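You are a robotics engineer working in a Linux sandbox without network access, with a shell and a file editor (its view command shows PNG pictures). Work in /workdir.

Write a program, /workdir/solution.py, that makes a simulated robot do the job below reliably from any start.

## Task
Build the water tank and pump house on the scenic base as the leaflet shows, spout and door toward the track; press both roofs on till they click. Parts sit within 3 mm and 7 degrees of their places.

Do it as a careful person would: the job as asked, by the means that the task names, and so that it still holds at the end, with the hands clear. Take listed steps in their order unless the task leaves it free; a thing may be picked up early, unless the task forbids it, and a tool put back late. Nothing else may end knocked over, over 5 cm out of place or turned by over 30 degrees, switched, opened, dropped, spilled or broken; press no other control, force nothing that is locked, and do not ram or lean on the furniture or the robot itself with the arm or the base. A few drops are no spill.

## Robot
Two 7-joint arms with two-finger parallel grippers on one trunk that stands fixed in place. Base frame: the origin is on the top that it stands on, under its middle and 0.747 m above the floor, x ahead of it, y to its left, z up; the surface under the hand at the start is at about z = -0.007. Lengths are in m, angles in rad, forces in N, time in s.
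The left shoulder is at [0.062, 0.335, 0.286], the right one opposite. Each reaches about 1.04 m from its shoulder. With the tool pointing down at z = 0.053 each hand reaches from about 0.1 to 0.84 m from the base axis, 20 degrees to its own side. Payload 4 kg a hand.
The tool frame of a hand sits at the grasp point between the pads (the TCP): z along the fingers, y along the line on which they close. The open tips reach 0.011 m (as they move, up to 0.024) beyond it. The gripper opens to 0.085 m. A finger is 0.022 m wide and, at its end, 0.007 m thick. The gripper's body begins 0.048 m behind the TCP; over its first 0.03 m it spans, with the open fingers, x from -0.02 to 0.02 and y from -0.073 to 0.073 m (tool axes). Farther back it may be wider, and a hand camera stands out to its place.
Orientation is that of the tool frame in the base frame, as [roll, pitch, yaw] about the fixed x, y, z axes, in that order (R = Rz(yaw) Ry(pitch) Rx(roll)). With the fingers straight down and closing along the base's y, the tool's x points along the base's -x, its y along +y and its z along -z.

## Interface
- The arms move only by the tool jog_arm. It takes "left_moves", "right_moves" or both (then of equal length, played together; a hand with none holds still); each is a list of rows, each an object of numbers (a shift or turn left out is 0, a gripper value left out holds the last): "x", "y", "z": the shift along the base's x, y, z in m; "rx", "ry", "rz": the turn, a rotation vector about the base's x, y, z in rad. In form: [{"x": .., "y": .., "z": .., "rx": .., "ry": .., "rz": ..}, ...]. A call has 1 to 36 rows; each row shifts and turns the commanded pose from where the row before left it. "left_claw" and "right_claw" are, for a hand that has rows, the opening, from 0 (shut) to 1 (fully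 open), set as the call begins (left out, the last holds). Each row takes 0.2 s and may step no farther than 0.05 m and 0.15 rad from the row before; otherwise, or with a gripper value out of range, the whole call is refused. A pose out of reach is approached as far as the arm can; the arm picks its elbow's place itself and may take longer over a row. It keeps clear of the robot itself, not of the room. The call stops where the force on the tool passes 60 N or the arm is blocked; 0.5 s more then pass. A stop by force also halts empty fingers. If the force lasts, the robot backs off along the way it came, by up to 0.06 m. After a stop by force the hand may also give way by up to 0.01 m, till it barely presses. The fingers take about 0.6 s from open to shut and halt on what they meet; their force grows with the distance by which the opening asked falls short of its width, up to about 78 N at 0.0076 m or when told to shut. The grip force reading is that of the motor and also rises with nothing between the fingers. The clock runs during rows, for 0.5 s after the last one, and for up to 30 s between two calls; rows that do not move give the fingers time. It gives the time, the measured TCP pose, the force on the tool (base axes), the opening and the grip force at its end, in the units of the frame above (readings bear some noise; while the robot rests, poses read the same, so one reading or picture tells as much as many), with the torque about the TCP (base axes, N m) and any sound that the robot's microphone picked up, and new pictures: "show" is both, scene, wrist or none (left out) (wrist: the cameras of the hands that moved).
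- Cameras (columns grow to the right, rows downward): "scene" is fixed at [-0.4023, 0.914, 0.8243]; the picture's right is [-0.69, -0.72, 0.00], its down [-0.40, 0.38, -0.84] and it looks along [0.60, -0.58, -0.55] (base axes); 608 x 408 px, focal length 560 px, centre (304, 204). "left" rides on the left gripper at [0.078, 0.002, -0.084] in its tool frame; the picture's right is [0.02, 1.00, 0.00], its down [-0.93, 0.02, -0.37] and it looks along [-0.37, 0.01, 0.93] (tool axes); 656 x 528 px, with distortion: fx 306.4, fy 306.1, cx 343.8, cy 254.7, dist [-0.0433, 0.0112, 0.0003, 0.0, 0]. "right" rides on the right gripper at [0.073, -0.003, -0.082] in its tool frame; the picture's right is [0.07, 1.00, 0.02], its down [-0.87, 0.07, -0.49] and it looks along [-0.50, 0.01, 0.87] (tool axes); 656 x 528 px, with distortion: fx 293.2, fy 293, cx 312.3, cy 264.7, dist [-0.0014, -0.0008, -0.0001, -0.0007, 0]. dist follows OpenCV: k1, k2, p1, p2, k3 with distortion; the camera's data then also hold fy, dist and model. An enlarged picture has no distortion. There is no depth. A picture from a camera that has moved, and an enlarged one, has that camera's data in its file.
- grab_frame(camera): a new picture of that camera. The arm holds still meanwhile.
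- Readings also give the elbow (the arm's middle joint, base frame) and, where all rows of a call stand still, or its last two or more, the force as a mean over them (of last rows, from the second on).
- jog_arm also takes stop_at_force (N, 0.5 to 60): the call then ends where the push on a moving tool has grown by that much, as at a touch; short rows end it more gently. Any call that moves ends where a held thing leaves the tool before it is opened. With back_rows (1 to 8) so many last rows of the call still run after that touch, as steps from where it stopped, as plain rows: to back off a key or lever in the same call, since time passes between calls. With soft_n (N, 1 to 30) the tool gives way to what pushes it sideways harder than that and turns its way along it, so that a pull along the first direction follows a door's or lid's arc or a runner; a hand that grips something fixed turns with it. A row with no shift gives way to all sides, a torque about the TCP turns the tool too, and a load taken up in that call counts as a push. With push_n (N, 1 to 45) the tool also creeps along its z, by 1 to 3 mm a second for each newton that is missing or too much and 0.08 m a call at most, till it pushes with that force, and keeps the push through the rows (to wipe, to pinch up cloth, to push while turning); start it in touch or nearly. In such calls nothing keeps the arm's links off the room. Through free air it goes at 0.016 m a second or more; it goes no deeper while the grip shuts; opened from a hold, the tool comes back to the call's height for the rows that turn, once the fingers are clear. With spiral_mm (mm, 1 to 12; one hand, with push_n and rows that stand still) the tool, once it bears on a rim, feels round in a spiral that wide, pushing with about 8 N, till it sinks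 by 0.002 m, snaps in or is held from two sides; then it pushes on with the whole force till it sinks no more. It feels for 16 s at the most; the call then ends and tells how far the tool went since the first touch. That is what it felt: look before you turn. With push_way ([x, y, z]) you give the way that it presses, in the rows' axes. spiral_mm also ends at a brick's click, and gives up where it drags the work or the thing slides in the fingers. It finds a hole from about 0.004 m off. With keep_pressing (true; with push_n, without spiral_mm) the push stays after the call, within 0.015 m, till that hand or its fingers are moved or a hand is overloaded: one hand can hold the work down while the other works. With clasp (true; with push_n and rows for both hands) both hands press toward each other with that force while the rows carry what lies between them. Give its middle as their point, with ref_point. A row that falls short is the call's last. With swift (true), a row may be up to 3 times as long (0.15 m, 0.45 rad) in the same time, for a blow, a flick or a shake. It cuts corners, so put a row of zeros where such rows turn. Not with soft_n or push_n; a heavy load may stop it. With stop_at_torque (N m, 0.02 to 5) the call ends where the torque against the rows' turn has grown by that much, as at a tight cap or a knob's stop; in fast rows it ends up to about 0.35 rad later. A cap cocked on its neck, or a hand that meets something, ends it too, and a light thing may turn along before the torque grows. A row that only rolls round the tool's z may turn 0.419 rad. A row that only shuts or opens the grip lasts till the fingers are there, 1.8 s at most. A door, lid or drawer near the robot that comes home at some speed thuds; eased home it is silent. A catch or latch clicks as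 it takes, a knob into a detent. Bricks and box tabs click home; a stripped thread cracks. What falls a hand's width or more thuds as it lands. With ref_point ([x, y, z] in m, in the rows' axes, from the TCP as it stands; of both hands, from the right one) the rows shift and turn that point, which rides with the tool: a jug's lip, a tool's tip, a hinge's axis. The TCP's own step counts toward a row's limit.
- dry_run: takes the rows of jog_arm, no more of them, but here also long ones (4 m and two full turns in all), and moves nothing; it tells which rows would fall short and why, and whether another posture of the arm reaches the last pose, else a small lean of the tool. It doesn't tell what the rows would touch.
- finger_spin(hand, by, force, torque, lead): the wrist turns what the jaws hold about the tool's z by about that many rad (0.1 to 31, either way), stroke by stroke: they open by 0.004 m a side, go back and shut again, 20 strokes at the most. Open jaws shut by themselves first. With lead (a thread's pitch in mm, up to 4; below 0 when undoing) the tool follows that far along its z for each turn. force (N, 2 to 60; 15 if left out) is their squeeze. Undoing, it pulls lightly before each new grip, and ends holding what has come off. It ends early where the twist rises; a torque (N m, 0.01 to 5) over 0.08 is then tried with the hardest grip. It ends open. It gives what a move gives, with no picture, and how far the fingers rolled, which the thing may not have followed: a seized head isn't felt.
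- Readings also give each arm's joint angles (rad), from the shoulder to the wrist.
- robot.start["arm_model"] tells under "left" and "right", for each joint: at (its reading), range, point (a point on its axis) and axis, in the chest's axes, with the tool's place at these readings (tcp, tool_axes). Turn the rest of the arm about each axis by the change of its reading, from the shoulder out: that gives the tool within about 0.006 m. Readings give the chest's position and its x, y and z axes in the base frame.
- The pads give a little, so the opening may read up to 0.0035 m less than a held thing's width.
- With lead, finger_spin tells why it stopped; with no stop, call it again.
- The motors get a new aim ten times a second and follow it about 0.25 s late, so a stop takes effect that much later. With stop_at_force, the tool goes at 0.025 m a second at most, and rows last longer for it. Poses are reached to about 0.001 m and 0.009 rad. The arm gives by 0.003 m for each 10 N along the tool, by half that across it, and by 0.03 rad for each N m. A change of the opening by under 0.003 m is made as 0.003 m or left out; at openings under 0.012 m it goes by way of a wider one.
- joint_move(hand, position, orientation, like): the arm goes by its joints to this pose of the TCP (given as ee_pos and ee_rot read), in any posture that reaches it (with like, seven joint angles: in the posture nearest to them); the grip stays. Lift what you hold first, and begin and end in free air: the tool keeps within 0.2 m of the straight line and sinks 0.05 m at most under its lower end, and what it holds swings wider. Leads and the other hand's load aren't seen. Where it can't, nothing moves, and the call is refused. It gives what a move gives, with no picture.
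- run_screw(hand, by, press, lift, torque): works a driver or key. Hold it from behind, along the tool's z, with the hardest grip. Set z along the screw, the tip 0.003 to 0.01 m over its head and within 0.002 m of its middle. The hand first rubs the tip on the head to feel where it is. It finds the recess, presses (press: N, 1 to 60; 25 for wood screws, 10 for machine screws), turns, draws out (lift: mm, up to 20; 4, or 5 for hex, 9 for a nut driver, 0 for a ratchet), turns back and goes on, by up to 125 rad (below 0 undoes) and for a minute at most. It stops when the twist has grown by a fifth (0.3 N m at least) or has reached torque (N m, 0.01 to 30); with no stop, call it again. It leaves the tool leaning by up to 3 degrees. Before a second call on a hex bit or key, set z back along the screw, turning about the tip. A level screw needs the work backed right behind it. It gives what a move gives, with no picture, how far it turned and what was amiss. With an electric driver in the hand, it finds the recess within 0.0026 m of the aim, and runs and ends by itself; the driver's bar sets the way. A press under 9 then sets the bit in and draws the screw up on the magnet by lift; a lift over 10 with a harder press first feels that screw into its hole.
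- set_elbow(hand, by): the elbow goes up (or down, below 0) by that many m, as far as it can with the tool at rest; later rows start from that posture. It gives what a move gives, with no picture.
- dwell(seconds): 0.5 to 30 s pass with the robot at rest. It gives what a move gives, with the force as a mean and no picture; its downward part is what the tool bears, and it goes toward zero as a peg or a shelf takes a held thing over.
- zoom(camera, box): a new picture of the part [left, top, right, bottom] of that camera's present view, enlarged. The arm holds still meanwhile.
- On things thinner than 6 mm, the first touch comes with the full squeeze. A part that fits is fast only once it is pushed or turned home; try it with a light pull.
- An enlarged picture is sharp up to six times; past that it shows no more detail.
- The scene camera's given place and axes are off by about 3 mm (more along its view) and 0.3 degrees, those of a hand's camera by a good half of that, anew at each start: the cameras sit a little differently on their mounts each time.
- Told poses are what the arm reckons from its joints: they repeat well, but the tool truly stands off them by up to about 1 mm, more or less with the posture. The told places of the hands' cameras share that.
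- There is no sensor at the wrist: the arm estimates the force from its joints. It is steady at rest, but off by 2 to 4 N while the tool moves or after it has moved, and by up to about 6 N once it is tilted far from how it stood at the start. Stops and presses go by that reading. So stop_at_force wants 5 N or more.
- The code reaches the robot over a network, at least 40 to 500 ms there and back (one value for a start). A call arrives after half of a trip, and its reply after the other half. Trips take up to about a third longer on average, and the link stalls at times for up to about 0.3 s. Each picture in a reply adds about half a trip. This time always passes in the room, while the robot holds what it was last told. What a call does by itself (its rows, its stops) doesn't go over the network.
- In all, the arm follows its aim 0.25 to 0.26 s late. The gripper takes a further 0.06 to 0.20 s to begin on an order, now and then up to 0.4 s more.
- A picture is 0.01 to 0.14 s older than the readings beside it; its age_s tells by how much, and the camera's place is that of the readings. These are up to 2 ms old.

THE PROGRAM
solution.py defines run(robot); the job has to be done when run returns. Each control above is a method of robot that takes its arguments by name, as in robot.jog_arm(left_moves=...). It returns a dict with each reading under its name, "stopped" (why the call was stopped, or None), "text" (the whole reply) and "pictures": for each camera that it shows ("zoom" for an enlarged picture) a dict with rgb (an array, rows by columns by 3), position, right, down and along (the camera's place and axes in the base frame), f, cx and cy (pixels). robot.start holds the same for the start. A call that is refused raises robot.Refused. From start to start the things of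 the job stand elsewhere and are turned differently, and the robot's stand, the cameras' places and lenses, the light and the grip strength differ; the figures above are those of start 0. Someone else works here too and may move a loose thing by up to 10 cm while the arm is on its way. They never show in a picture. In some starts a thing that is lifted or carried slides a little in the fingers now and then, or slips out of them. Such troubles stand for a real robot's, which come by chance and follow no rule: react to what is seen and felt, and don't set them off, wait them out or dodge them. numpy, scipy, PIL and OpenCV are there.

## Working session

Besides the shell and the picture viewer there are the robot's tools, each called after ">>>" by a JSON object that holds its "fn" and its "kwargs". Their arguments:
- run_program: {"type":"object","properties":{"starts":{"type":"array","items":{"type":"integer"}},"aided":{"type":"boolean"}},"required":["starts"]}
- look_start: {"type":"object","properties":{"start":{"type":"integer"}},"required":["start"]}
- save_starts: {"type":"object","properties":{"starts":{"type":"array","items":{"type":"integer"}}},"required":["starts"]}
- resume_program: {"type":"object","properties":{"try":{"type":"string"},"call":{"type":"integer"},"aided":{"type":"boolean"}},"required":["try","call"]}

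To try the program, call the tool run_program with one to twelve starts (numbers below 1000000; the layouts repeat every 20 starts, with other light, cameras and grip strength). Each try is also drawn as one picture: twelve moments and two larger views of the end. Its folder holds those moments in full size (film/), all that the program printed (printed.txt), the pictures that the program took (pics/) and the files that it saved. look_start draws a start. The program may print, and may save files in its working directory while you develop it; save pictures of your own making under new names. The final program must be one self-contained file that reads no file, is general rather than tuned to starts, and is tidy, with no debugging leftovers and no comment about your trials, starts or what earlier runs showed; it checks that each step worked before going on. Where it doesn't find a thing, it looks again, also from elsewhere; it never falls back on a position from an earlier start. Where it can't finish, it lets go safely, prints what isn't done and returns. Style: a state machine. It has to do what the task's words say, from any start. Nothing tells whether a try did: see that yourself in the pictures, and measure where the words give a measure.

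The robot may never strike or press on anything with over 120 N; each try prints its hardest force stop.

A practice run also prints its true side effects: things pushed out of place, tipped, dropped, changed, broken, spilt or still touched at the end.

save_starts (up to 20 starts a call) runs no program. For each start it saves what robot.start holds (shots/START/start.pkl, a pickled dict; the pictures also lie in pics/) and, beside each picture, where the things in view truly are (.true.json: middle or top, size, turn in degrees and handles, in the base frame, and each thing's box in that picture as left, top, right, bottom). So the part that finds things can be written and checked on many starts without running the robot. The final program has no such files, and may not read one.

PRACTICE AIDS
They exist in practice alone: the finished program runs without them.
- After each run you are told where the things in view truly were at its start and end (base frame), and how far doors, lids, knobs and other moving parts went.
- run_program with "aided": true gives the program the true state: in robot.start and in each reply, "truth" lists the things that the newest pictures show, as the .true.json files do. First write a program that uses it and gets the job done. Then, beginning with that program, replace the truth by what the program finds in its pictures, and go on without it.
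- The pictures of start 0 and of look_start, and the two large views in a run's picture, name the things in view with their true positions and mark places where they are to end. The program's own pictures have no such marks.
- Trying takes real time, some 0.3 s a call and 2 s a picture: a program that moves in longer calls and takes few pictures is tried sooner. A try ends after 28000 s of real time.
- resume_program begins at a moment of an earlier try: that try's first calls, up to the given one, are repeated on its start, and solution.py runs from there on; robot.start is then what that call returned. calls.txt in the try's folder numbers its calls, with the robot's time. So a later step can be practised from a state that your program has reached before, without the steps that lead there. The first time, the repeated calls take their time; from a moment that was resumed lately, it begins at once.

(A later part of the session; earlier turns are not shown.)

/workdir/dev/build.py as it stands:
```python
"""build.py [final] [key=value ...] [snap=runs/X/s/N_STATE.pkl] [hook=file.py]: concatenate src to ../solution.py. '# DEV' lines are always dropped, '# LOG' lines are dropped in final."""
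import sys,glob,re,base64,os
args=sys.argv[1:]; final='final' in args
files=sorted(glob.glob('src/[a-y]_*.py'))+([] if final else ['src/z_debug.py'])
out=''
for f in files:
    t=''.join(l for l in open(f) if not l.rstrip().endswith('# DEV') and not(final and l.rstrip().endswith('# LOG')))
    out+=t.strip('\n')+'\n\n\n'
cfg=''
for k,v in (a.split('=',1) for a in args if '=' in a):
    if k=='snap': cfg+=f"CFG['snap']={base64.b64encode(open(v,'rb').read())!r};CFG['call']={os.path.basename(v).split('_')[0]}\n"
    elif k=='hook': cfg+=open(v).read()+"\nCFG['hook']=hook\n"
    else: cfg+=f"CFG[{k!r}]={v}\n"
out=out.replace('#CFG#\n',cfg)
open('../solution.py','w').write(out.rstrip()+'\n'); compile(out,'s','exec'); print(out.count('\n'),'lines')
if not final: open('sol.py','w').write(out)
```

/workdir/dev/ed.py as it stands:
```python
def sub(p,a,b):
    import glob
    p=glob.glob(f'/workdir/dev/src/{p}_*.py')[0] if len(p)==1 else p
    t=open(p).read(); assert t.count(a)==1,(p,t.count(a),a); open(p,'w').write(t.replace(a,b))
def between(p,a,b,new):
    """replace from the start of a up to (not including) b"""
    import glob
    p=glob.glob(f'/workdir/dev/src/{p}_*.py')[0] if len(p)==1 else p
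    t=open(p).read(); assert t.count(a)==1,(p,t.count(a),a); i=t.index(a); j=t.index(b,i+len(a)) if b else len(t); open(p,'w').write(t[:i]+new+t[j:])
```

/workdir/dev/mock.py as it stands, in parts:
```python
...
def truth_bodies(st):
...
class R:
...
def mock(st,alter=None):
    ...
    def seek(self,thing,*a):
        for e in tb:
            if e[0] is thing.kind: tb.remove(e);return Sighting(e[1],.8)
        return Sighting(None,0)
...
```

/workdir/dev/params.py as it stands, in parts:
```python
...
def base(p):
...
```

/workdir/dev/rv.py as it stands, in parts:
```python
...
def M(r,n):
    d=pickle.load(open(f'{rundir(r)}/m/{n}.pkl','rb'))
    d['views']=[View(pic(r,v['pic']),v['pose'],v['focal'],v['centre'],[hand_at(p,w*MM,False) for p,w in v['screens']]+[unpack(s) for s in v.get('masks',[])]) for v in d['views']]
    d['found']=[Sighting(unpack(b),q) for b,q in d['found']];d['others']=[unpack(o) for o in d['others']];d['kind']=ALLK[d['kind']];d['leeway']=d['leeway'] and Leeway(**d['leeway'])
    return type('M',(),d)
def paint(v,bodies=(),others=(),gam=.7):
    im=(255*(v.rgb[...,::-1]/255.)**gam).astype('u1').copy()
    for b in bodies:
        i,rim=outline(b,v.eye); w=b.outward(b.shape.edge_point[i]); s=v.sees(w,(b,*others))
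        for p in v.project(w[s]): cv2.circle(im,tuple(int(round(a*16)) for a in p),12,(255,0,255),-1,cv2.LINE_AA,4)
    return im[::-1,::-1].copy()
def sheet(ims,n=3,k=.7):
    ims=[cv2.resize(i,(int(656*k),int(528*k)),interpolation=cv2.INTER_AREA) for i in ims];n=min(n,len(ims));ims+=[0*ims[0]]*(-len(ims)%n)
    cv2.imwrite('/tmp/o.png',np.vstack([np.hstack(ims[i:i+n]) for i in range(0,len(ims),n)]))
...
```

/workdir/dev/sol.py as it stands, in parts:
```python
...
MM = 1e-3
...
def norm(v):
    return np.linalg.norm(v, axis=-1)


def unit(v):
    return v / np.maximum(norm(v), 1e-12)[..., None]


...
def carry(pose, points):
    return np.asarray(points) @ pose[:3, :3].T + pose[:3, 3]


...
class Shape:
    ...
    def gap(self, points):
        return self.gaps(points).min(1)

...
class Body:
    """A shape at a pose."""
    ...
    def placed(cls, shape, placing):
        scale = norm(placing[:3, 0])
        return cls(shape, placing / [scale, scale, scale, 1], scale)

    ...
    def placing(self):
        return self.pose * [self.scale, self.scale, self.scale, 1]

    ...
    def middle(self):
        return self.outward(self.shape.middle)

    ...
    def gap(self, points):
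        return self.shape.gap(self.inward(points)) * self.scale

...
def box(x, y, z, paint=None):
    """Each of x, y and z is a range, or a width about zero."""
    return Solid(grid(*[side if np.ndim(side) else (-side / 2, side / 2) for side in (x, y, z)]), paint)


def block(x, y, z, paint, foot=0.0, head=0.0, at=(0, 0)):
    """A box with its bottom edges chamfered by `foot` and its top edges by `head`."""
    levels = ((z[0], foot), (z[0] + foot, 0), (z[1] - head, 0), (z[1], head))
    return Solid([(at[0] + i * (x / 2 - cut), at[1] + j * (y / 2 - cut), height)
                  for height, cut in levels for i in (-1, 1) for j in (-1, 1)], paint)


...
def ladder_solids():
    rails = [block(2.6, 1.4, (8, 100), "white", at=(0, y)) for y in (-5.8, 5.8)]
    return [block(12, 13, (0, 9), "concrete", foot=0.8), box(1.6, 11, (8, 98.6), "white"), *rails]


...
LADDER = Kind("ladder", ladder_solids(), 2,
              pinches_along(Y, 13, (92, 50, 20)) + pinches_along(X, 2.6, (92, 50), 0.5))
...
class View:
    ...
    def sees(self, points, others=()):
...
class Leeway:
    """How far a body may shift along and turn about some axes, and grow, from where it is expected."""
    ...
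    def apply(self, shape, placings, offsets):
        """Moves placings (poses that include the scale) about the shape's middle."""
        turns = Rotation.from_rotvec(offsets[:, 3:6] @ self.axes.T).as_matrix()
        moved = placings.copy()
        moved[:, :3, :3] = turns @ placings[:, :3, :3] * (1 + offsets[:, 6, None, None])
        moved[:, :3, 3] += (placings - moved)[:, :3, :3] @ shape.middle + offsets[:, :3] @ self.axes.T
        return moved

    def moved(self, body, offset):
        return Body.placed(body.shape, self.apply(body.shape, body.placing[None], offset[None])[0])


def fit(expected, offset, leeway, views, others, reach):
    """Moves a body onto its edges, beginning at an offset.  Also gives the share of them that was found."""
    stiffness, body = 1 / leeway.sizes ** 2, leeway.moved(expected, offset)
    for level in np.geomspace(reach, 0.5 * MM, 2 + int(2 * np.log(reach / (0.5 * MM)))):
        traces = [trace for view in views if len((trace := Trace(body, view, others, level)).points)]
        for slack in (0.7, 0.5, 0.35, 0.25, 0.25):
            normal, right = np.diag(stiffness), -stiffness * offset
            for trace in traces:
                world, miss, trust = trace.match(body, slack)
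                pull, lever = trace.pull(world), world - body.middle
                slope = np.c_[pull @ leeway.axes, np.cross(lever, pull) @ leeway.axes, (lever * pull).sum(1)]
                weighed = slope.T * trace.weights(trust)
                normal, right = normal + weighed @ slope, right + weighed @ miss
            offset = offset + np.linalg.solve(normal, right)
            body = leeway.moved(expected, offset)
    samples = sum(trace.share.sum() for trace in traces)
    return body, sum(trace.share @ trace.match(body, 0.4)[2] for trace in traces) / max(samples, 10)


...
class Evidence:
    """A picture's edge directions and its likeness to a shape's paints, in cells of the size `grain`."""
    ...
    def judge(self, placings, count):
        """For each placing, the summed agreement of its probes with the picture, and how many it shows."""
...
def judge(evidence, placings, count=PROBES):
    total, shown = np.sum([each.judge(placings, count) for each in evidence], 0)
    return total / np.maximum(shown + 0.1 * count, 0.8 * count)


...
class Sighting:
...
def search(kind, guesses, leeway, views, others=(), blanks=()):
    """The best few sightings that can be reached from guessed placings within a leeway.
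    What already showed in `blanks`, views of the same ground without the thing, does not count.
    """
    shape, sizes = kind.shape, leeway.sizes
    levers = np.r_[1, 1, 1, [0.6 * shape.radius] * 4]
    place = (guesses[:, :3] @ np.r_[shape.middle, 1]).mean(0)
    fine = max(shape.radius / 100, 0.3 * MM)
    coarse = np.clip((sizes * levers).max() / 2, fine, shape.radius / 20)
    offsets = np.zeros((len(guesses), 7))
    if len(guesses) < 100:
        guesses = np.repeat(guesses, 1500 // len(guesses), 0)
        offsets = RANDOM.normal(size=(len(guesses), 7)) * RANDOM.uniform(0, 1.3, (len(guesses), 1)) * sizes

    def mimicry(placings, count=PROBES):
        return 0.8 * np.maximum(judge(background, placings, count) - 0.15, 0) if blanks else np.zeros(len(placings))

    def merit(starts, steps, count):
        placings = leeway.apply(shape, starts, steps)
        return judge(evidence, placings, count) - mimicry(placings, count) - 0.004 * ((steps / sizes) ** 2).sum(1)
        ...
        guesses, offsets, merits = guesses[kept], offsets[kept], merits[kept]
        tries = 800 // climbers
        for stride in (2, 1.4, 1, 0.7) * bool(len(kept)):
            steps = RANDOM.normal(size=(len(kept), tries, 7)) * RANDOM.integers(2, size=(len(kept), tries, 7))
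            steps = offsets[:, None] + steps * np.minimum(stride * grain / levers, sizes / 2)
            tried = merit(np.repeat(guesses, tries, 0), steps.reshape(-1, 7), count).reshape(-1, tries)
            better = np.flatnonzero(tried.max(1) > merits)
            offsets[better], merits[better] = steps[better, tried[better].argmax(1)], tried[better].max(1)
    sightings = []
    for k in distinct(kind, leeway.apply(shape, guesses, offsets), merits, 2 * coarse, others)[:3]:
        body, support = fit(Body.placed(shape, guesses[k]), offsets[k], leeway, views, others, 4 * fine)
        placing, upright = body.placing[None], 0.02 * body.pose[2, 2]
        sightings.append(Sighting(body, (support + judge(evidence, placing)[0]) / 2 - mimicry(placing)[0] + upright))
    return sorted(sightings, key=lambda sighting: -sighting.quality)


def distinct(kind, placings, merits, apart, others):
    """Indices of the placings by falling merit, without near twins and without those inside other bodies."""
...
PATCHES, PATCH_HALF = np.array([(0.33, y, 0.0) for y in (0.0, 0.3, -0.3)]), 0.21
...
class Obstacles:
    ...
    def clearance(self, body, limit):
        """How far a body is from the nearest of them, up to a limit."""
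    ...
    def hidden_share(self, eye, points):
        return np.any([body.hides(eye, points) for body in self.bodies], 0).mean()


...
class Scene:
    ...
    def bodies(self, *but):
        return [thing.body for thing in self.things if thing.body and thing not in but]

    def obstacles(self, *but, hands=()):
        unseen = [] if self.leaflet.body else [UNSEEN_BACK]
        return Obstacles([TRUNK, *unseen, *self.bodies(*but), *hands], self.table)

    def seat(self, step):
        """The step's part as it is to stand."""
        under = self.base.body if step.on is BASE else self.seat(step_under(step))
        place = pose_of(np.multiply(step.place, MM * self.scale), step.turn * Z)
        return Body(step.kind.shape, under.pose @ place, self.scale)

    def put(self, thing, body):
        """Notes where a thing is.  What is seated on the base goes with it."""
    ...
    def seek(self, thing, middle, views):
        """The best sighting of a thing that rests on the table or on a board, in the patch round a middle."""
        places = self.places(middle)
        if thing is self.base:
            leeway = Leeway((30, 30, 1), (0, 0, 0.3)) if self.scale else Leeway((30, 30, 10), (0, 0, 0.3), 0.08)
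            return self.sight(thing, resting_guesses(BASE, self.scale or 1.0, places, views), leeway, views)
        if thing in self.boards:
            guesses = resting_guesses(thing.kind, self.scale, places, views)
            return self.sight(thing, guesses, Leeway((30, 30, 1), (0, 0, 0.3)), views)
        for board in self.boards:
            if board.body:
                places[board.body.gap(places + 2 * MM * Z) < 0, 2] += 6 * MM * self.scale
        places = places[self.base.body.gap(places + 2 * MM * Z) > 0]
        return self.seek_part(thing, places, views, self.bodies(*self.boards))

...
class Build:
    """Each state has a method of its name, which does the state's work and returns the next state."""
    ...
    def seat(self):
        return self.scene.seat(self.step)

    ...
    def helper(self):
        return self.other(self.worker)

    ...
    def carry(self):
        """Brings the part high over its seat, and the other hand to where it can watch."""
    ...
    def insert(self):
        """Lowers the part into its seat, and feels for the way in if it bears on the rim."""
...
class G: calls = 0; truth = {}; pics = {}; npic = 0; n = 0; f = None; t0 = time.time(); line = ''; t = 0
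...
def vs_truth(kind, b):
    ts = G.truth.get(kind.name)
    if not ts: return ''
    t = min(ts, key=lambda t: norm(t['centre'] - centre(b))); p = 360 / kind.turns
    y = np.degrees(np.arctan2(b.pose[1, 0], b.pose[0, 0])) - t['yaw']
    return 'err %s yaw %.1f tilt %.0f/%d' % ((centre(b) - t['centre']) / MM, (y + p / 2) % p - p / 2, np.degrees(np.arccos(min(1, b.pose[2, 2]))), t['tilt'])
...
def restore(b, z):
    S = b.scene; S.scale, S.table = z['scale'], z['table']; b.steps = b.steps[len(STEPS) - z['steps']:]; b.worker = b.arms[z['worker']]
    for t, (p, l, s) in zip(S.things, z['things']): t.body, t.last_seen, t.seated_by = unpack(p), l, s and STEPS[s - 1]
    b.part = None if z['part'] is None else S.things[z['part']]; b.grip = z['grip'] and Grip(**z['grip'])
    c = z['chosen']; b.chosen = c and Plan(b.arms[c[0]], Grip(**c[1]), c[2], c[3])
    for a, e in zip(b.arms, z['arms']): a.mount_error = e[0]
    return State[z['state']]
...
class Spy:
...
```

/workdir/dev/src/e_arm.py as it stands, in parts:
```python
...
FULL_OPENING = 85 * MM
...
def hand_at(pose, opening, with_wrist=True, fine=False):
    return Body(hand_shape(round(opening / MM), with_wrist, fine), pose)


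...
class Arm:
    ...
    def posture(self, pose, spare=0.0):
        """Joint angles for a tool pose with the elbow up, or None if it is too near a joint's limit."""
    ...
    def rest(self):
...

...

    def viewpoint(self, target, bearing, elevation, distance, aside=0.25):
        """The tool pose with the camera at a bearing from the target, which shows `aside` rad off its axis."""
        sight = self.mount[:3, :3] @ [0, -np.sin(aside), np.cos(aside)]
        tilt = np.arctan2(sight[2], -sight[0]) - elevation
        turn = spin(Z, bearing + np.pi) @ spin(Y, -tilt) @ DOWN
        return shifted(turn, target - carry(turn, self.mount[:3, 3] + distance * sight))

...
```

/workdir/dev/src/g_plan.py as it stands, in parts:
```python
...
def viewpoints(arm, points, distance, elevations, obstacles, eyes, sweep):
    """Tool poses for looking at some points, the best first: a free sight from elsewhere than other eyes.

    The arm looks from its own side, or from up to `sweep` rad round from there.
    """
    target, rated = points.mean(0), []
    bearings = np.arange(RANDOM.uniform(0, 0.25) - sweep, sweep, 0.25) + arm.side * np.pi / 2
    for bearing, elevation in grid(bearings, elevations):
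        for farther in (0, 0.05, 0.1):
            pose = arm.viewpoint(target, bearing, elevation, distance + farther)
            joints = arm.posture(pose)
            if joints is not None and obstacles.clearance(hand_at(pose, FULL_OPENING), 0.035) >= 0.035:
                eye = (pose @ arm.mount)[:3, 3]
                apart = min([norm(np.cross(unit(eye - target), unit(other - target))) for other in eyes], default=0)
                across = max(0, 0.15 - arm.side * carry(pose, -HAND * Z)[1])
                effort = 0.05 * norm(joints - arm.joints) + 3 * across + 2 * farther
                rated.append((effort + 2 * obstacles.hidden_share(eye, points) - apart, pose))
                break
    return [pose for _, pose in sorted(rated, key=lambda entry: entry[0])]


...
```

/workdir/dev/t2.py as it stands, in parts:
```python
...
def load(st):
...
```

View /tmp/o.png

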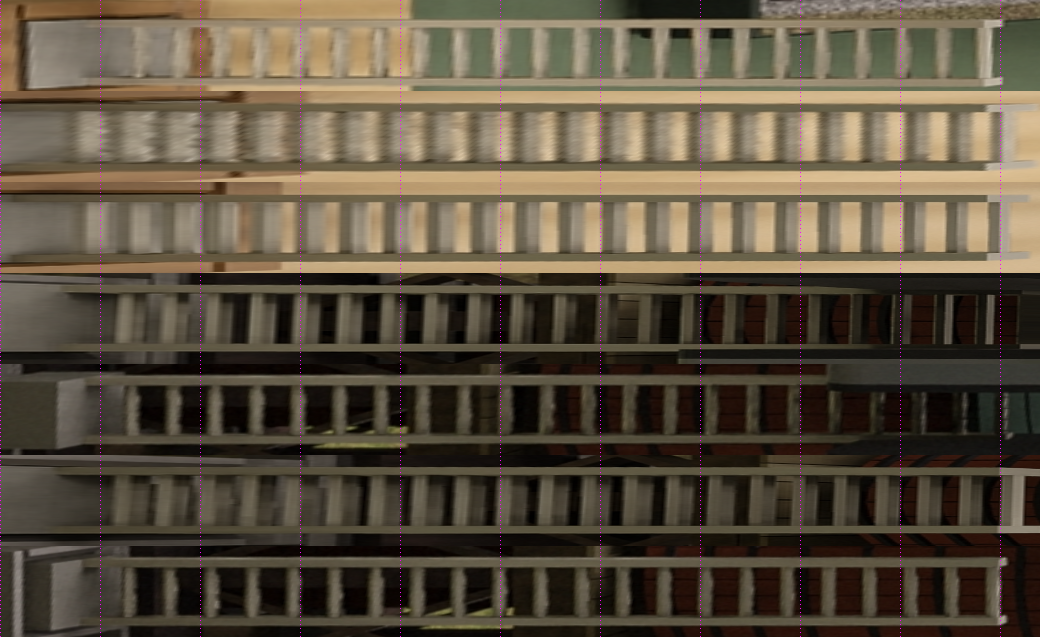

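```bash
cd /workdir/dev; python3 - <<'E'
from ed import *
sub('b','''    return [block(12, 13, (0, 9), "concrete", foot=0.8), box(1.6, 11, (8, 98.6), "white"), *rails]''','''    rungs = [box(1, 11, (z - 0.5, z + 0.5), "white") for z in np.linspace(13, 99, 22)]
    return [block(12, 13, (0, 9), "concrete", foot=0.8), *rails, *rungs]''')
between('d','''        placing, upright = body''','''    return sorted(sightings''','''        agreement = (support + judge(evidence, body.placing[None])[0]) / 2 - mimicry(body.placing[None])[0]
        likeliness = 0.02 * body.pose[2, 2] - 0.004 * ((offset / sizes) ** 2).sum()
        sightings.append(Sighting(body, agreement + likeliness))
''')
between('d','''    sightings = []
    for k in distinct''','''        agreement =''','''    finalists = distinct(kind, leeway.apply(shape, guesses, offsets), merits, 2 * coarse, others)[:3]
    sightings = []
    for guess, offset in [*zip(guesses[finalists], offsets[finalists]), *unmoved]:
        expected = Body.placed(shape, guess)
        offset, support = fit(expected, offset, leeway, views, others, 4 * fine)
        body = leeway.moved(expected, offset)
''')
sub('d','''    if len(guesses) < 100:
''','''    unmoved = [(guesses[0], offsets[0])] * (len(guesses) == 1)
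    if len(guesses) < 100:
''')
sub('c','''    """Moves a body onto its edges, beginning at an offset.  Also gives the share of them that was found."""''','''    """Improves the offset that moves a body onto its edges.  Also gives the share of them that was found."""''')
sub('c','    return body, sum(','    return offset, sum(')
sub('f','''        places = places[self.base.body.gap(places + 2 * MM * Z) > 0]
''','''        for body in self.bodies(*self.boards, *self.parts):
            places = places[body.gap(places + 2 * MM * Z) > 3 * MM]
''')
between('g','        for farther in (0','                eye = (pose','''        for farther, aside in itertools.product((0, 0.05, 0.1), (0.25, -0.15)):
            pose = arm.viewpoint(target, bearing, elevation, distance + farther, aside)
            joints = arm.posture(pose)
            if joints is not None and obstacles.clearance(hand_at(pose, FULL_OPENING), 0.035) >= 0.035:
''')
sub('g','''3 * across + 2 * farther
                rated.append((effort + 2 * obstacles.hidden_share(eye, points) - apart, pose))''','''2 * across + 2 * farther - 0.3 * aside
                rated.append((effort + 2 * obstacles.hidden_share(eye, points) - 2 * apart, pose))''')
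sub('e','distance, aside=0.25):','distance, aside):')
E
python3 build.py; cat > /tmp/t.py <<'E'
import sys; sys.path.insert(0,'/workdir/dev')
from rv import *
import mock
for r,n in(('009_start1',23),('009_start2',30),('008_start1',22)):
    m=M(r,n);S=Scene();G.truth=m.truth
    for b in m.others:
        t=next(t for t in S.things if t.kind.shape is b.shape and not t.body);S.put(t,b)
    lad=next(p for p in S.parts if p.kind is LADDER);vs=[replace(v,screens=v.screens[:1]) for v in m.views]
    for k in range(3): t=time.time();s=S.seek(lad,PATCHES[1],vs);print(r,round(s.quality,2),vs_truth(LADDER,s.body),round(time.time()-t,1))
for r,n in[('009_start1',127)]+[('009_start2',n) for n in(143,146,148,151,154,157,166,169,172,175,184)]:
    m=M(r,n);G.truth=m.truth;s=search(m.kind,m.guesses,m.leeway,m.views,m.others);print(n,np.round([a.quality for a in s],2),vs_truth(m.kind,s[0].body))
r=mock.R(2);b=r.b=Build(Spy(r));z=pickle.load(open('/workdir/runs/009_start2/s/367_CARRY.pkl','rb'));restore(b,z);r.s.update(z['arms'][1][2])
for a in b.arms:a.rest()
sol.search=lambda kind,g,*a,**k:[Sighting(Body.placed(kind.shape,g[0]),.8)]
b.carry();print(b.helper.joints,(b.helper.pose@b.helper.mount)[:3,3]-b.seat.middle)
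E
python3 /tmp/t.py
```

```text
1930 lines
009_start1 0.63 err [ 170.88 -138.94  -17.38] yaw 86.0 tilt 86/0 4.2
009_start1 0.65 err [ 0.08 -0.24 -0.26] yaw -1.0 tilt 0/0 4.3
009_start1 0.63 err [ 0.09 -0.25 -0.26] yaw -1.0 tilt 0/0 4.0
009_start2 0.6 err [-1.98 -0.59  1.1 ] yaw -15.5 tilt 0/0 4.2
009_start2 0.61 err [-1.87 -0.72 -1.28] yaw -15.5 tilt 0/0 4.2
009_start2 0.63 err [-2.44 -0.61 -1.06] yaw -16.1 tilt 1/0 4.3
008_start1 0.59 err [ 173.34 -125.88  -19.17] yaw 85.6 tilt 89/0 2.9
008_start1 0.41 err [-189.56  114.26   -7.45] yaw -22.7 tilt 4/0 2.9
008_start1 0.55 err [171.27 -93.   -13.3 ] yaw 89.4 tilt 136/0 2.9
127 [0.35 0.35 0.32] err [ 209.24 -101.63  -55.76] yaw 85.7 tilt 86/0
143 [0.66 0.63 0.63] err [-1.27  2.03  1.49] yaw -0.8 tilt 0/0
146 [0.67 0.67 0.63 0.6 ] err [-0.39  1.77  0.72] yaw -0.1 tilt 2/0
148 [0.64 0.62 0.61 0.61] err [-1.03  0.15  0.24] yaw -0.3 tilt 2/1
151 [0.8  0.77 0.77 0.75] err [-0.58 -0.17  0.15] yaw 0.1 tilt 2/2
154 [0.8  0.8  0.75 0.74] err [-0.61  0.29  0.32] yaw 0.7 tilt 1/1
157 [0.79 0.79 0.79 0.79] err [-0.17  0.14 -0.1 ] yaw 0.6 tilt 0/0
166 [0.68 0.68 0.68 0.65] err [-1.42 -0.53  0.05] yaw -2.1 tilt 2/1
169 [0.8  0.8  0.8  0.67] err [-0.3   1.45  0.89] yaw -0.2 tilt 2/2
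172 [0.73 0.73 0.73 0.71] err [-0.22  1.95  1.41] yaw -0.0 tilt 0/0
175 [0.69 0.69 0.68 0.68] err [-0.31  1.97  2.54] yaw 0.6 tilt 1/0
184 [0.68 0.66 0.66 0.48] err [-0.75 -3.13  5.16] yaw -3.7 tilt 6/1
[-0.15  0.13  0.    2.37 -1.17  0.96 -0.81] [-0.05  0.28  0.21]
```

```bash
cd /workdir/dev; python3 - <<'E'
from ed import *
sub('g','''                apart = min([norm(np.cross(unit(eye - target), unit(other - target))) for other in eyes], default=0)
''','''                apart = min([abs(np.sin(bearing - np.arctan2(*(other - target)[1::-1]))) for other in eyes], default=0)
''')
E
python3 build.py; cat > /tmp/t.py <<'E'
import sys; sys.path.insert(0,'/workdir/dev')
from rv import *
import mock
ims=[]
for r,n in(('008_start1',22),):
    m=M(r,n);S=Scene();G.truth=m.truth
    for b in m.others:
        t=next(t for t in S.things if t.kind.shape is b.shape and not t.body);S.put(t,b)
    lad=next(p for p in S.parts if p.kind is LADDER);vs=[replace(v,screens=v.screens[:1]) for v in m.views]
    S.examine=lambda p,b,v:Sighting(b,0)
    s=S.seek(lad,PATCHES[1],vs);print(r,round(s.quality,2),vs_truth(LADDER,s.body))
    tb=[b for k,b in mock.truth_bodies(1) if k is LADDER][0]
    mv=[replace(v,screens=v.screens+S.bodies(*S.boards)) for v in vs]
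    for b in(s.body,tb):
        o,sup=fit(b,np.zeros(7),Leeway(1,.02),mv,m.others,.002);b=Leeway(1).moved(b,o)
        print('support',sup,[judge([Evidence(b.shape,v,b.middle,g) for v in mv],b.placing[None])[0].round(2) for g in(.0025,.0015,.0009,.0005)])
        ims+=[paint(v,[b]) for v in vs if v.sees(b.middle[None])[0]][:3]
sheet(ims,3,.6)
r=mock.R(2);b=r.b=Build(Spy(r));z=pickle.load(open('/workdir/runs/009_start2/s/367_CARRY.pkl','rb'));restore(b,z);r.s.update(z['arms'][1][2])
for a in b.arms:a.rest()
sol.search=lambda kind,g,*a,**k:[Sighting(Body.placed(kind.shape,g[0]),.8)]
b.carry();print(b.helper.joints,(b.helper.pose@b.helper.mount)[:3,3]-b.seat.middle)
E
python3 /tmp/t.py
```

```text
1930 lines
008_start1 0.48 err [133.61  58.98 -53.25] yaw 89.8 tilt 77/0
support 0.47436114810059804 [np.float64(0.3), np.float64(0.31), np.float64(0.29), np.float64(0.28)]
support 0.7997123320446812 [np.float64(0.29), np.float64(0.35), np.float64(0.39), np.float64(0.43)]
[ 0.3   0.46  0.    1.41 -0.26  1.33 -1.29] [0.16 0.23 0.3 ]
```

View /tmp/o.png

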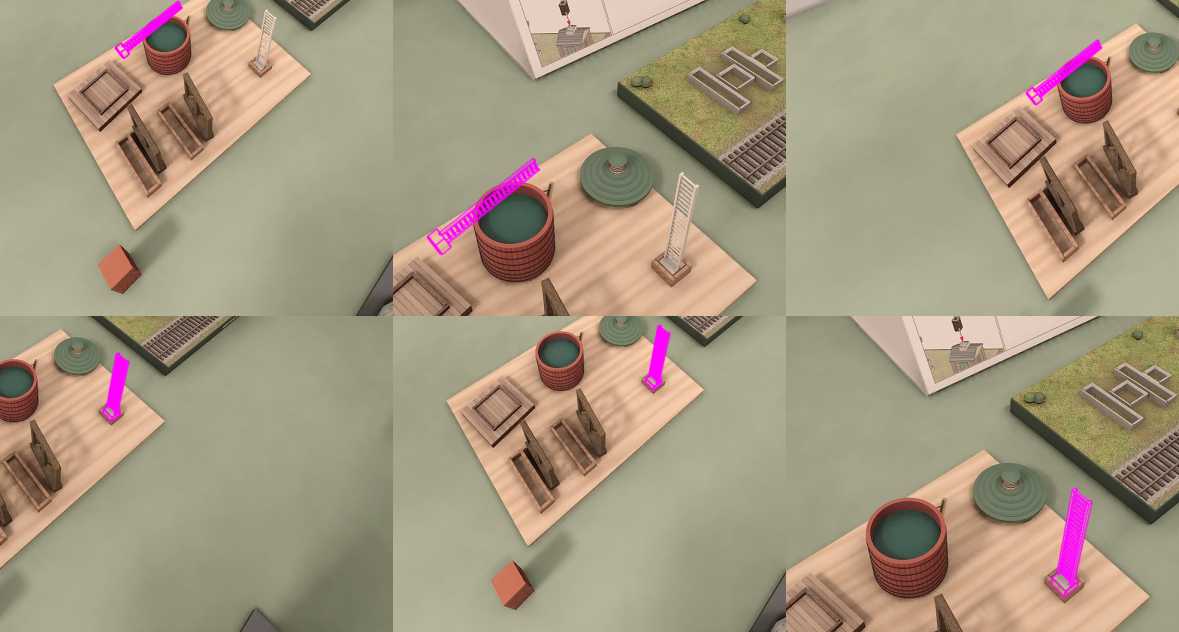

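```bash
cd /workdir && ls dev dev/src && wc -l dev/src/*
```

```text
dev:
build.py
cal_base.py
cal_parts.py
common.py
dv.py
ed.py
mock.py
mock0.py
mont.py
ortho.py
params.py
plantest.py
rv.py
scales.json
sol.py
src
t1.py
t2.py
t3.py
t4.py
t5.py
t6.py
t7.py
t8.py
t9.py
texts.txt
x1.py
xlib.py

dev/src:
a_geometry.py
b_kit.py
c_vision.py
d_search.py
e_arm.py
f_scene.py
g_plan.py
h_build.py
z_debug.py
  255 dev/src/a_geometry.py
  205 dev/src/b_kit.py
  186 dev/src/c_vision.py
  213 dev/src/d_search.py
  184 dev/src/e_arm.py
  227 dev/src/f_scene.py
  197 dev/src/g_plan.py
  386 dev/src/h_build.py
   82 dev/src/z_debug.py
 1935 total
```

```bash
cd /workdir/dev && cat src/h_build.py
```

```text
from src.g_plan import *  # DEV


# ---------------------------------------------------------------------------------------------
# The state machine
# ---------------------------------------------------------------------------------------------

SQUEEZE, HOVER = 5 * MM, 4 * MM
TOUCH = 8.0
PRESSES = (15.0, 25.0, 35.0, 45.0)
PATIENCE = 10


class State(Enum):
    PREPARE = auto()
    CHOOSE = auto()
    SURVEY = auto()
    INSPECT = auto()
    PLAN = auto()
    TAKE = auto()
    HAND_OVER = auto()
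    CARRY = auto()
    ALIGN = auto()
    INSERT = auto()
    PRESS = auto()
    RELEASE = auto()
    CHECK = auto()
    RECOVER = auto()
    FINISH = auto()
    END = auto()


class Build:
    """Each state has a method of its name, which does the state's work and returns the next state."""

    def __init__(self, robot):
        self.arms = [Arm(robot, "left"), Arm(robot, "right")]
        self.scene = Scene()
        self.steps = list(STEPS)
        self.worker = self.arms[0]
        self.part = self.chosen = self.grip = None
        self.setbacks = 0

    def run(self, state=State.PREPARE):
        while state is not State.END:
            log_state(self, state)  # LOG
            try:
                state = getattr(self, state.name.lower())()
            except Setback as setback:
                print(f"{state.name.lower()}: {setback}")
                self.setbacks += 1
                state = State.RECOVER if self.setbacks < PATIENCE else State.FINISH

    # Helpers

    @property
    def step(self):
        return self.steps[0]

    @property
    def seat(self):
        return self.scene.seat(self.step)

    @property
    def helper(self):
        return self.other(self.worker)

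    def other(self, arm):
        return self.arms[arm is self.arms[0]]

    def arms_by_side(self, place):
        return sorted(self.arms, key=lambda arm: -arm.side * place[1])

    def held(self):
        """The part in the worker's fingers, where it is now."""
        self.part.body = self.part.body.at(self.worker.pose @ inverse(self.grip.tool))
        return self.part.body

    def still_holds(self):
        return abs(self.worker.opening - self.grip.width) < 2.5 * MM

    def height(self):
        return self.held().pose[2, 3] - self.seat.pose[2, 3]

    def over_seat(self, height):
        """The tool pose that holds the part at a height over its seat."""
        return shifted(self.seat.pose @ self.grip.tool, height * Z)

    def obstacles_for(self, arm, hands=()):
        if self.grip:
            self.held()
        own_load = [self.part] if self.grip and arm is self.worker else []
        return self.scene.obstacles(*own_load, hands=[self.other(arm).hand, *hands])

    def travel(self, arm, goal):
        load = self.held() if self.grip and arm is self.worker else None
        way = find_way(arm, goal, self.obstacles_for(arm), load)
        if way is None:
            raise Setback("there is no clear way")
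        self.glide(arm, way[0])
        for pose in way[1:]:
            arm.swing_to(pose)
        self.glide(arm, goal)

    @staticmethod
    def glide(arm, goal):
        """A straight move on which nothing should be touched."""
        if norm(goal[:3, 3] - arm.pose[:3, 3]) > 3 * MM and not arm.line_to(goal, stop_at_force=1.5 * TOUCH):
            raise Setback(arm.reply["stopped"])

    def park(self, arm):
        goal = shifted(spin(Z, -arm.side * np.pi / 2) @ DOWN, (0.38, 0.4 * arm.side, 0.28))
        if norm(goal[:3, 3] - arm.pose[:3, 3]) > 10 * MM:
            self.travel(arm, goal)

    def go_to_see(self, arm, points, distance, elevations, eyes=(), hands=()):
        if arm.opening < FULL_OPENING - 3 * MM:
            arm.open_to(FULL_OPENING)
        sweep = 1.1 if hands else np.pi
        for pose in viewpoints(arm, points, distance, elevations, self.obstacles_for(arm, hands), eyes, sweep)[:5]:
            try:
                self.travel(arm, pose)
                return arm.rest()
            except Setback as setback:
                print(f"viewpoint: {setback}")
        raise Setback("there is no free viewpoint")

    def views_of_patch(self, number):
        middle = PATCHES[number]
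        arm = self.helper if self.grip else self.arms_by_side(middle)[0]
        self.park(self.other(arm))
        square, views = np.c_[CORNERS, np.zeros(4)] * PATCH_HALF / 2, []
        for _ in range(2):
            self.go_to_see(arm, middle + square + 0.03 * Z, 0.39, (1.05,), [view.eye for view in views])
            views += [arm.look(middle + tile + square, 15 * MM) for tile in square]
        return views

    def find_leaflet(self):
        """The leaflet is only in the way; till it is found, the arms keep out of the back of the table."""
        arm, scene = self.helper if self.grip else self.arms[0], self.scene
        self.park(self.other(arm))
        ahead = np.array([0.49, 0.0, 0.12])
        self.go_to_see(arm, ahead[None], 0.33, (0.7, 0.85), [ahead + Y])
        sighting = scene.seek_leaflet([arm.look(scene.base.body.corners, 1.0)])
        scene.leaflet.body = sighting.body if sighting.quality > FAINT else None

    def views_of_seat(self, body):
        """Pictures from both hands of a body and of what it is to sit on, made to agree on the latter."""
        points = np.r_[body.corners, self.scene.seat(step_under(self.step)).corners]
        views = [arm.look(points, 5 * MM) for arm in (self.worker, self.helper)]
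        views[1].screens += views[0].screens
        if not self.scene.register(self.step, views):
            raise Setback(f"the {self.step.on.name} did not show where expected")
        return views

    def measure_grip(self, views):
        leeway = Leeway((3, 1, 3), (0.02, 0.08, 0.04), axes=self.worker.pose[:3, :3])
        sighting = self.scene.sight(self.part, self.held().placing, leeway, views)
        if sighting.quality < FAINT or not self.still_holds():
            raise Setback(f"the {self.part.kind.name} is not in the fingers as expected")
        self.part.body = sighting.body
        self.grip.tool = inverse(sighting.body.pose) @ self.worker.pose

    def grasp(self, arm, grip, leeway):
        """Comes up to the part, aims by a last look, and shuts the fingers on it."""
        part = self.part
        self.travel(arm, part.body.pose @ grip.tool @ pose_of(-STANDOFF * Z))
        arm.rest()
        sighting = self.scene.sight(part, part.body.placing, leeway, [arm.look(part.body.corners)])
        if sighting.quality < FAINT:
            raise Setback(f"the {part.kind.name} is no longer where it was")
        part.body, tool = sighting.body, sighting.body.pose @ grip.tool
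        arm.open_to(grip.opening)
        self.glide(arm, tool @ pose_of(-20 * MM * Z))
        arm.line_to(tool, pace=2.5 * MM, stop_at_force=TOUCH)
        if norm(arm.pose[:3, 3] - tool[:3, 3]) < 3 * MM:
            arm.open_to(grip.width - SQUEEZE)
            arm.rest()
        if abs(arm.opening - grip.width) > 2 * MM:
            self.let_go(arm, grip.opening)
            raise Setback(f"the fingers missed the {part.kind.name}")

    @staticmethod
    def let_go(arm, opening):
        arm.open_to(opening)
        arm.line_to(arm.pose @ pose_of(-STANDOFF * Z), pace=8 * MM)

    # States

    def prepare(self):
        for arm in reversed(self.arms):
            arm.line_to(shifted(arm.pose, Z * (0.36 - arm.pose[2, 3])))
            self.park(arm)
            arm.calibrate()
        return State.SURVEY

    def choose(self):
        """Takes up the next step, with the nearest part of its kind."""
        if not self.steps:
            return State.FINISH
        parts = [part for part in self.scene.parts if part.kind is self.step.kind and not part.seated_by]
        if not self.scene.base.body or not any(part.body for part in parts):
            return State.SURVEY
        if self.grip:
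            return State.CARRY
        self.part = min((part for part in parts if part.body),
                        key=lambda part: norm(part.body.middle - self.seat.middle))
        return State.INSPECT

    def survey(self):
        """Looks over the table for all the things that have no known place."""
        scene, views = self.scene, functools.cache(self.views_of_patch)
        for thing in [thing for thing in scene.things if not thing.body]:
            if thing is scene.leaflet:
                self.find_leaflet()
            else:
                scene.find(thing, views)
            if not scene.base.body:
                raise Setback("the base was not found")
        if not any(part.body for part in scene.parts if part.kind is self.step.kind and not part.seated_by):
            raise Setback(f"the {self.step.kind.name} was not found")
        return State.CHOOSE

    def inspect(self):
        """Looks closely at the part and its neighbours from two sides."""
        part, close = self.part, []
        self.worker = self.arms_by_side(part.body.middle)[0]
        self.park(self.helper)
        for elevations in ((0.8, 1.0), (1.0, 1.2)):
            self.go_to_see(self.worker, part.body.spread(40), 0.24, elevations, [view.eye for view in close])
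            close.append(self.worker.look(part.body.corners, 35 * MM))
        wide = self.worker.look(part.body.corners, 0.15)
        sighting = self.scene.examine(part, part.body, close)
        if sighting.quality < (FAINT + CLEAR) / 2:
            part.lose()
            raise Setback(f"the {part.kind.name} is not where it seemed to be")
        part.body = sighting.body
        known = len(self.scene.bodies())
        self.scene.refresh([*close, wide], part)
        if len(self.scene.bodies()) < known:
            raise Setback("something has been moved")
        return State.PLAN

    def plan(self):
        part, obstacles = self.part, self.scene.obstacles(self.part)
        arms = self.arms_by_side(part.body.middle)
        near, far = [Station(arm, part.kind, part.body, obstacles, TAKING_GAPS) for arm in arms]
        near_seat, far_seat = [Station(arm, part.kind, self.seat, obstacles, LEAVING_GAPS) for arm in arms]
        self.chosen = (plan_direct(near, near_seat) or plan_direct(far, far_seat)
                       or plan_handover(near, far_seat) or plan_handover(far, near_seat))
        if not self.chosen:
            raise Setback(f"there is no room to grip the {part.kind.name}")
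        log_plan(self)  # LOG
        return State.TAKE

    def take(self):
        self.worker = self.chosen.arm
        self.park(self.helper)
        self.grasp(self.worker, self.chosen.grip, Leeway((2, 2, 0.4), (0.005, 0.005, 0.02)))
        self.grip = self.chosen.grip
        self.glide(self.worker, shifted(self.worker.pose, 40 * MM * Z))
        return State.CARRY if self.chosen.meeting is None else State.HAND_OVER

    def hand_over(self):
        """Passes a part that could not be taken the right way round to the other hand."""
        giver, taker, part = self.worker, self.helper, self.part
        self.travel(giver, self.chosen.meeting @ self.grip.tool)
        self.go_to_see(taker, self.held().spread(40), 0.24, (0.2, 0.5, 0.8), [(giver.pose @ giver.mount)[:3, 3]])
        self.measure_grip([arm.look(part.body.corners, 15 * MM) for arm in (giver, taker)])
        source = Station(taker, part.kind, part.body, self.scene.obstacles(part, hands=[giver.hand]),
                         TAKING_GAPS, in_air=True)
        plan = plan_direct(source, Station(taker, part.kind, self.seat, self.scene.obstacles(part), LEAVING_GAPS))
        if not plan:
            raise Setback(f"there is no room for the other hand on the {part.kind.name}")
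        self.grasp(taker, plan.grip, Leeway(1, 0.01))
        opening, self.worker, self.grip = self.grip.opening, taker, plan.grip
        self.let_go(giver, opening)
        self.park(giver)
        return State.CARRY

    def carry(self):
        """Brings the part high over its seat, and the other hand to where it can watch."""
        scene, worker = self.scene, self.worker
        grip = Station(worker, self.part.kind, self.seat, scene.obstacles(self.part), LEAVING_GAPS).adapt(self.grip)
        if not grip:
            raise Setback(f"the {self.part.kind.name} cannot be seated as it is held")
        self.grip = grip
        self.park(self.helper)
        top = max(thing.body.corners[:, 2].max() for thing in scene.things if thing.seated_by or thing is scene.base)
        self.travel(worker, self.over_seat(top + 20 * MM - self.seat.pose[2, 3]))
        entering = self.seat.at(shifted(self.seat.pose, self.step.depth * MM * Z))
        points = np.r_[entering.spread(40), scene.seat(step_under(self.step)).spread(30) + MM * Z]
        self.go_to_see(self.helper, points, 0.29, (0.45, 0.6, 0.8), [(self.over_seat(0) @ worker.mount)[:3, 3]],
                       [hand_at(self.over_seat(0), grip.opening, fine=True)])
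        worker.rest()
        own, side = worker.look(self.held().corners, 15 * MM), self.helper.look(points, 1.0)
        side.screens += own.screens
        if not scene.follow(scene.base, [side]):
            scene.base.lose()
            raise Setback("the base has been moved")
        self.measure_grip([own, side])
        return State.ALIGN

    def align(self):
        """Holds the part just over its seat, and corrects its pose by what both cameras show."""
        height = self.step.depth * MM * self.scene.scale + HOVER
        self.worker.line_to(self.over_seat(max(height, self.height())))
        self.glide(self.worker, self.over_seat(height))
        for _ in range(4):
            self.worker.rest()
            self.measure_grip(self.views_of_seat(self.held()))
            miss = norm(self.part.body.corners - self.seat.corners - height * Z).max()
            note(f"miss {miss / MM:.1f}")  # LOG
            self.worker.line_to(self.over_seat(height))
            if miss < 2.5 * MM:
                return State.INSERT
        raise Setback(f"the {self.part.kind.name} would not line up with its seat")

    def insert(self):
        """Lowers the part into its seat, and feels for the way in if it bears on the rim."""
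        allowed = (0.7 if self.step.clicks else 0.4) * self.step.depth * MM
        self.worker.line_to(self.over_seat(-MM), pace=1.3 * MM, stop_at_force=TOUCH)
        note(f"short {self.height() / MM:.1f}")  # LOG
        if self.height() > allowed:
            self.worker.jog([np.zeros(6)] * 2, push_n=TOUCH, push_way=[0, 0, -1], spiral_mm=2.0)
            note(f"spiral {self.height() / MM:.1f}")  # LOG
        if self.height() > allowed:
            raise Setback(f"the {self.part.kind.name} caught on the way in")
        return State.PRESS if self.step.clicks else State.RELEASE

    def press(self):
        for force in PRESSES:
            if "click" in self.worker.reply["text"]:
                break
            self.worker.jog([np.zeros(6)] * 10, push_n=force, push_way=[0, 0, -1])
            note(f"press {force} {self.height() / MM:.1f}")  # LOG
        return State.RELEASE

    def release(self):
        opening, self.grip = self.grip.opening, None
        self.part.body = self.seat
        self.let_go(self.worker, opening)
        return State.CHECK

    def check(self):
        """Looks whether the part sits in its place."""
        self.worker.open_to(max(self.worker.opening, 50 * MM))
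        self.worker.rest()
        views = self.views_of_seat(self.seat)
        sighting = self.scene.sight(self.part, self.seat.placing, Leeway(1.5, 0.04), views)
        self.part.body = sighting.body
        shift, turn = sighting.body.middle - self.seat.middle, turn_between(self.seat.pose, sighting.body.pose)
        log_check(self, sighting, shift, turn)  # LOG
        if sighting.quality < FAINT or norm(shift) > 1.8 * MM or norm(turn) > np.radians(4.5):
            raise Setback(f"the {self.part.kind.name} does not sit in its place")
        self.part.seated_by, self.part.body = self.step, self.seat
        self.steps.pop(0)
        self.setbacks = 0
        return State.CHOOSE

    def recover(self):
        """Lifts the working hand clear, and notes if it has lost its part."""
        self.worker.rest()
        if self.grip and not self.still_holds():
            self.held()
            self.part.lose()
            self.grip = None
        rise = np.clip(0.2 - self.worker.pose[2, 3], 0, 50 * MM)
        self.worker.line_to(shifted(self.worker.pose, rise * Z), pace=8 * MM)
        return State.CHOOSE if all(thing.body for thing in self.scene.things) else State.SURVEY

    def finish(self):
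        for arm in self.arms:
            try:
                self.park(arm)
            except Setback as setback:
                print(f"parking: {setback}")
        if self.steps:
            print("Not done:", ", ".join(step.kind.name for step in self.steps))
        else:
            print("The water tank and the pump house are built.")
        return State.END


def run(robot):
    Build(robot).run()
```

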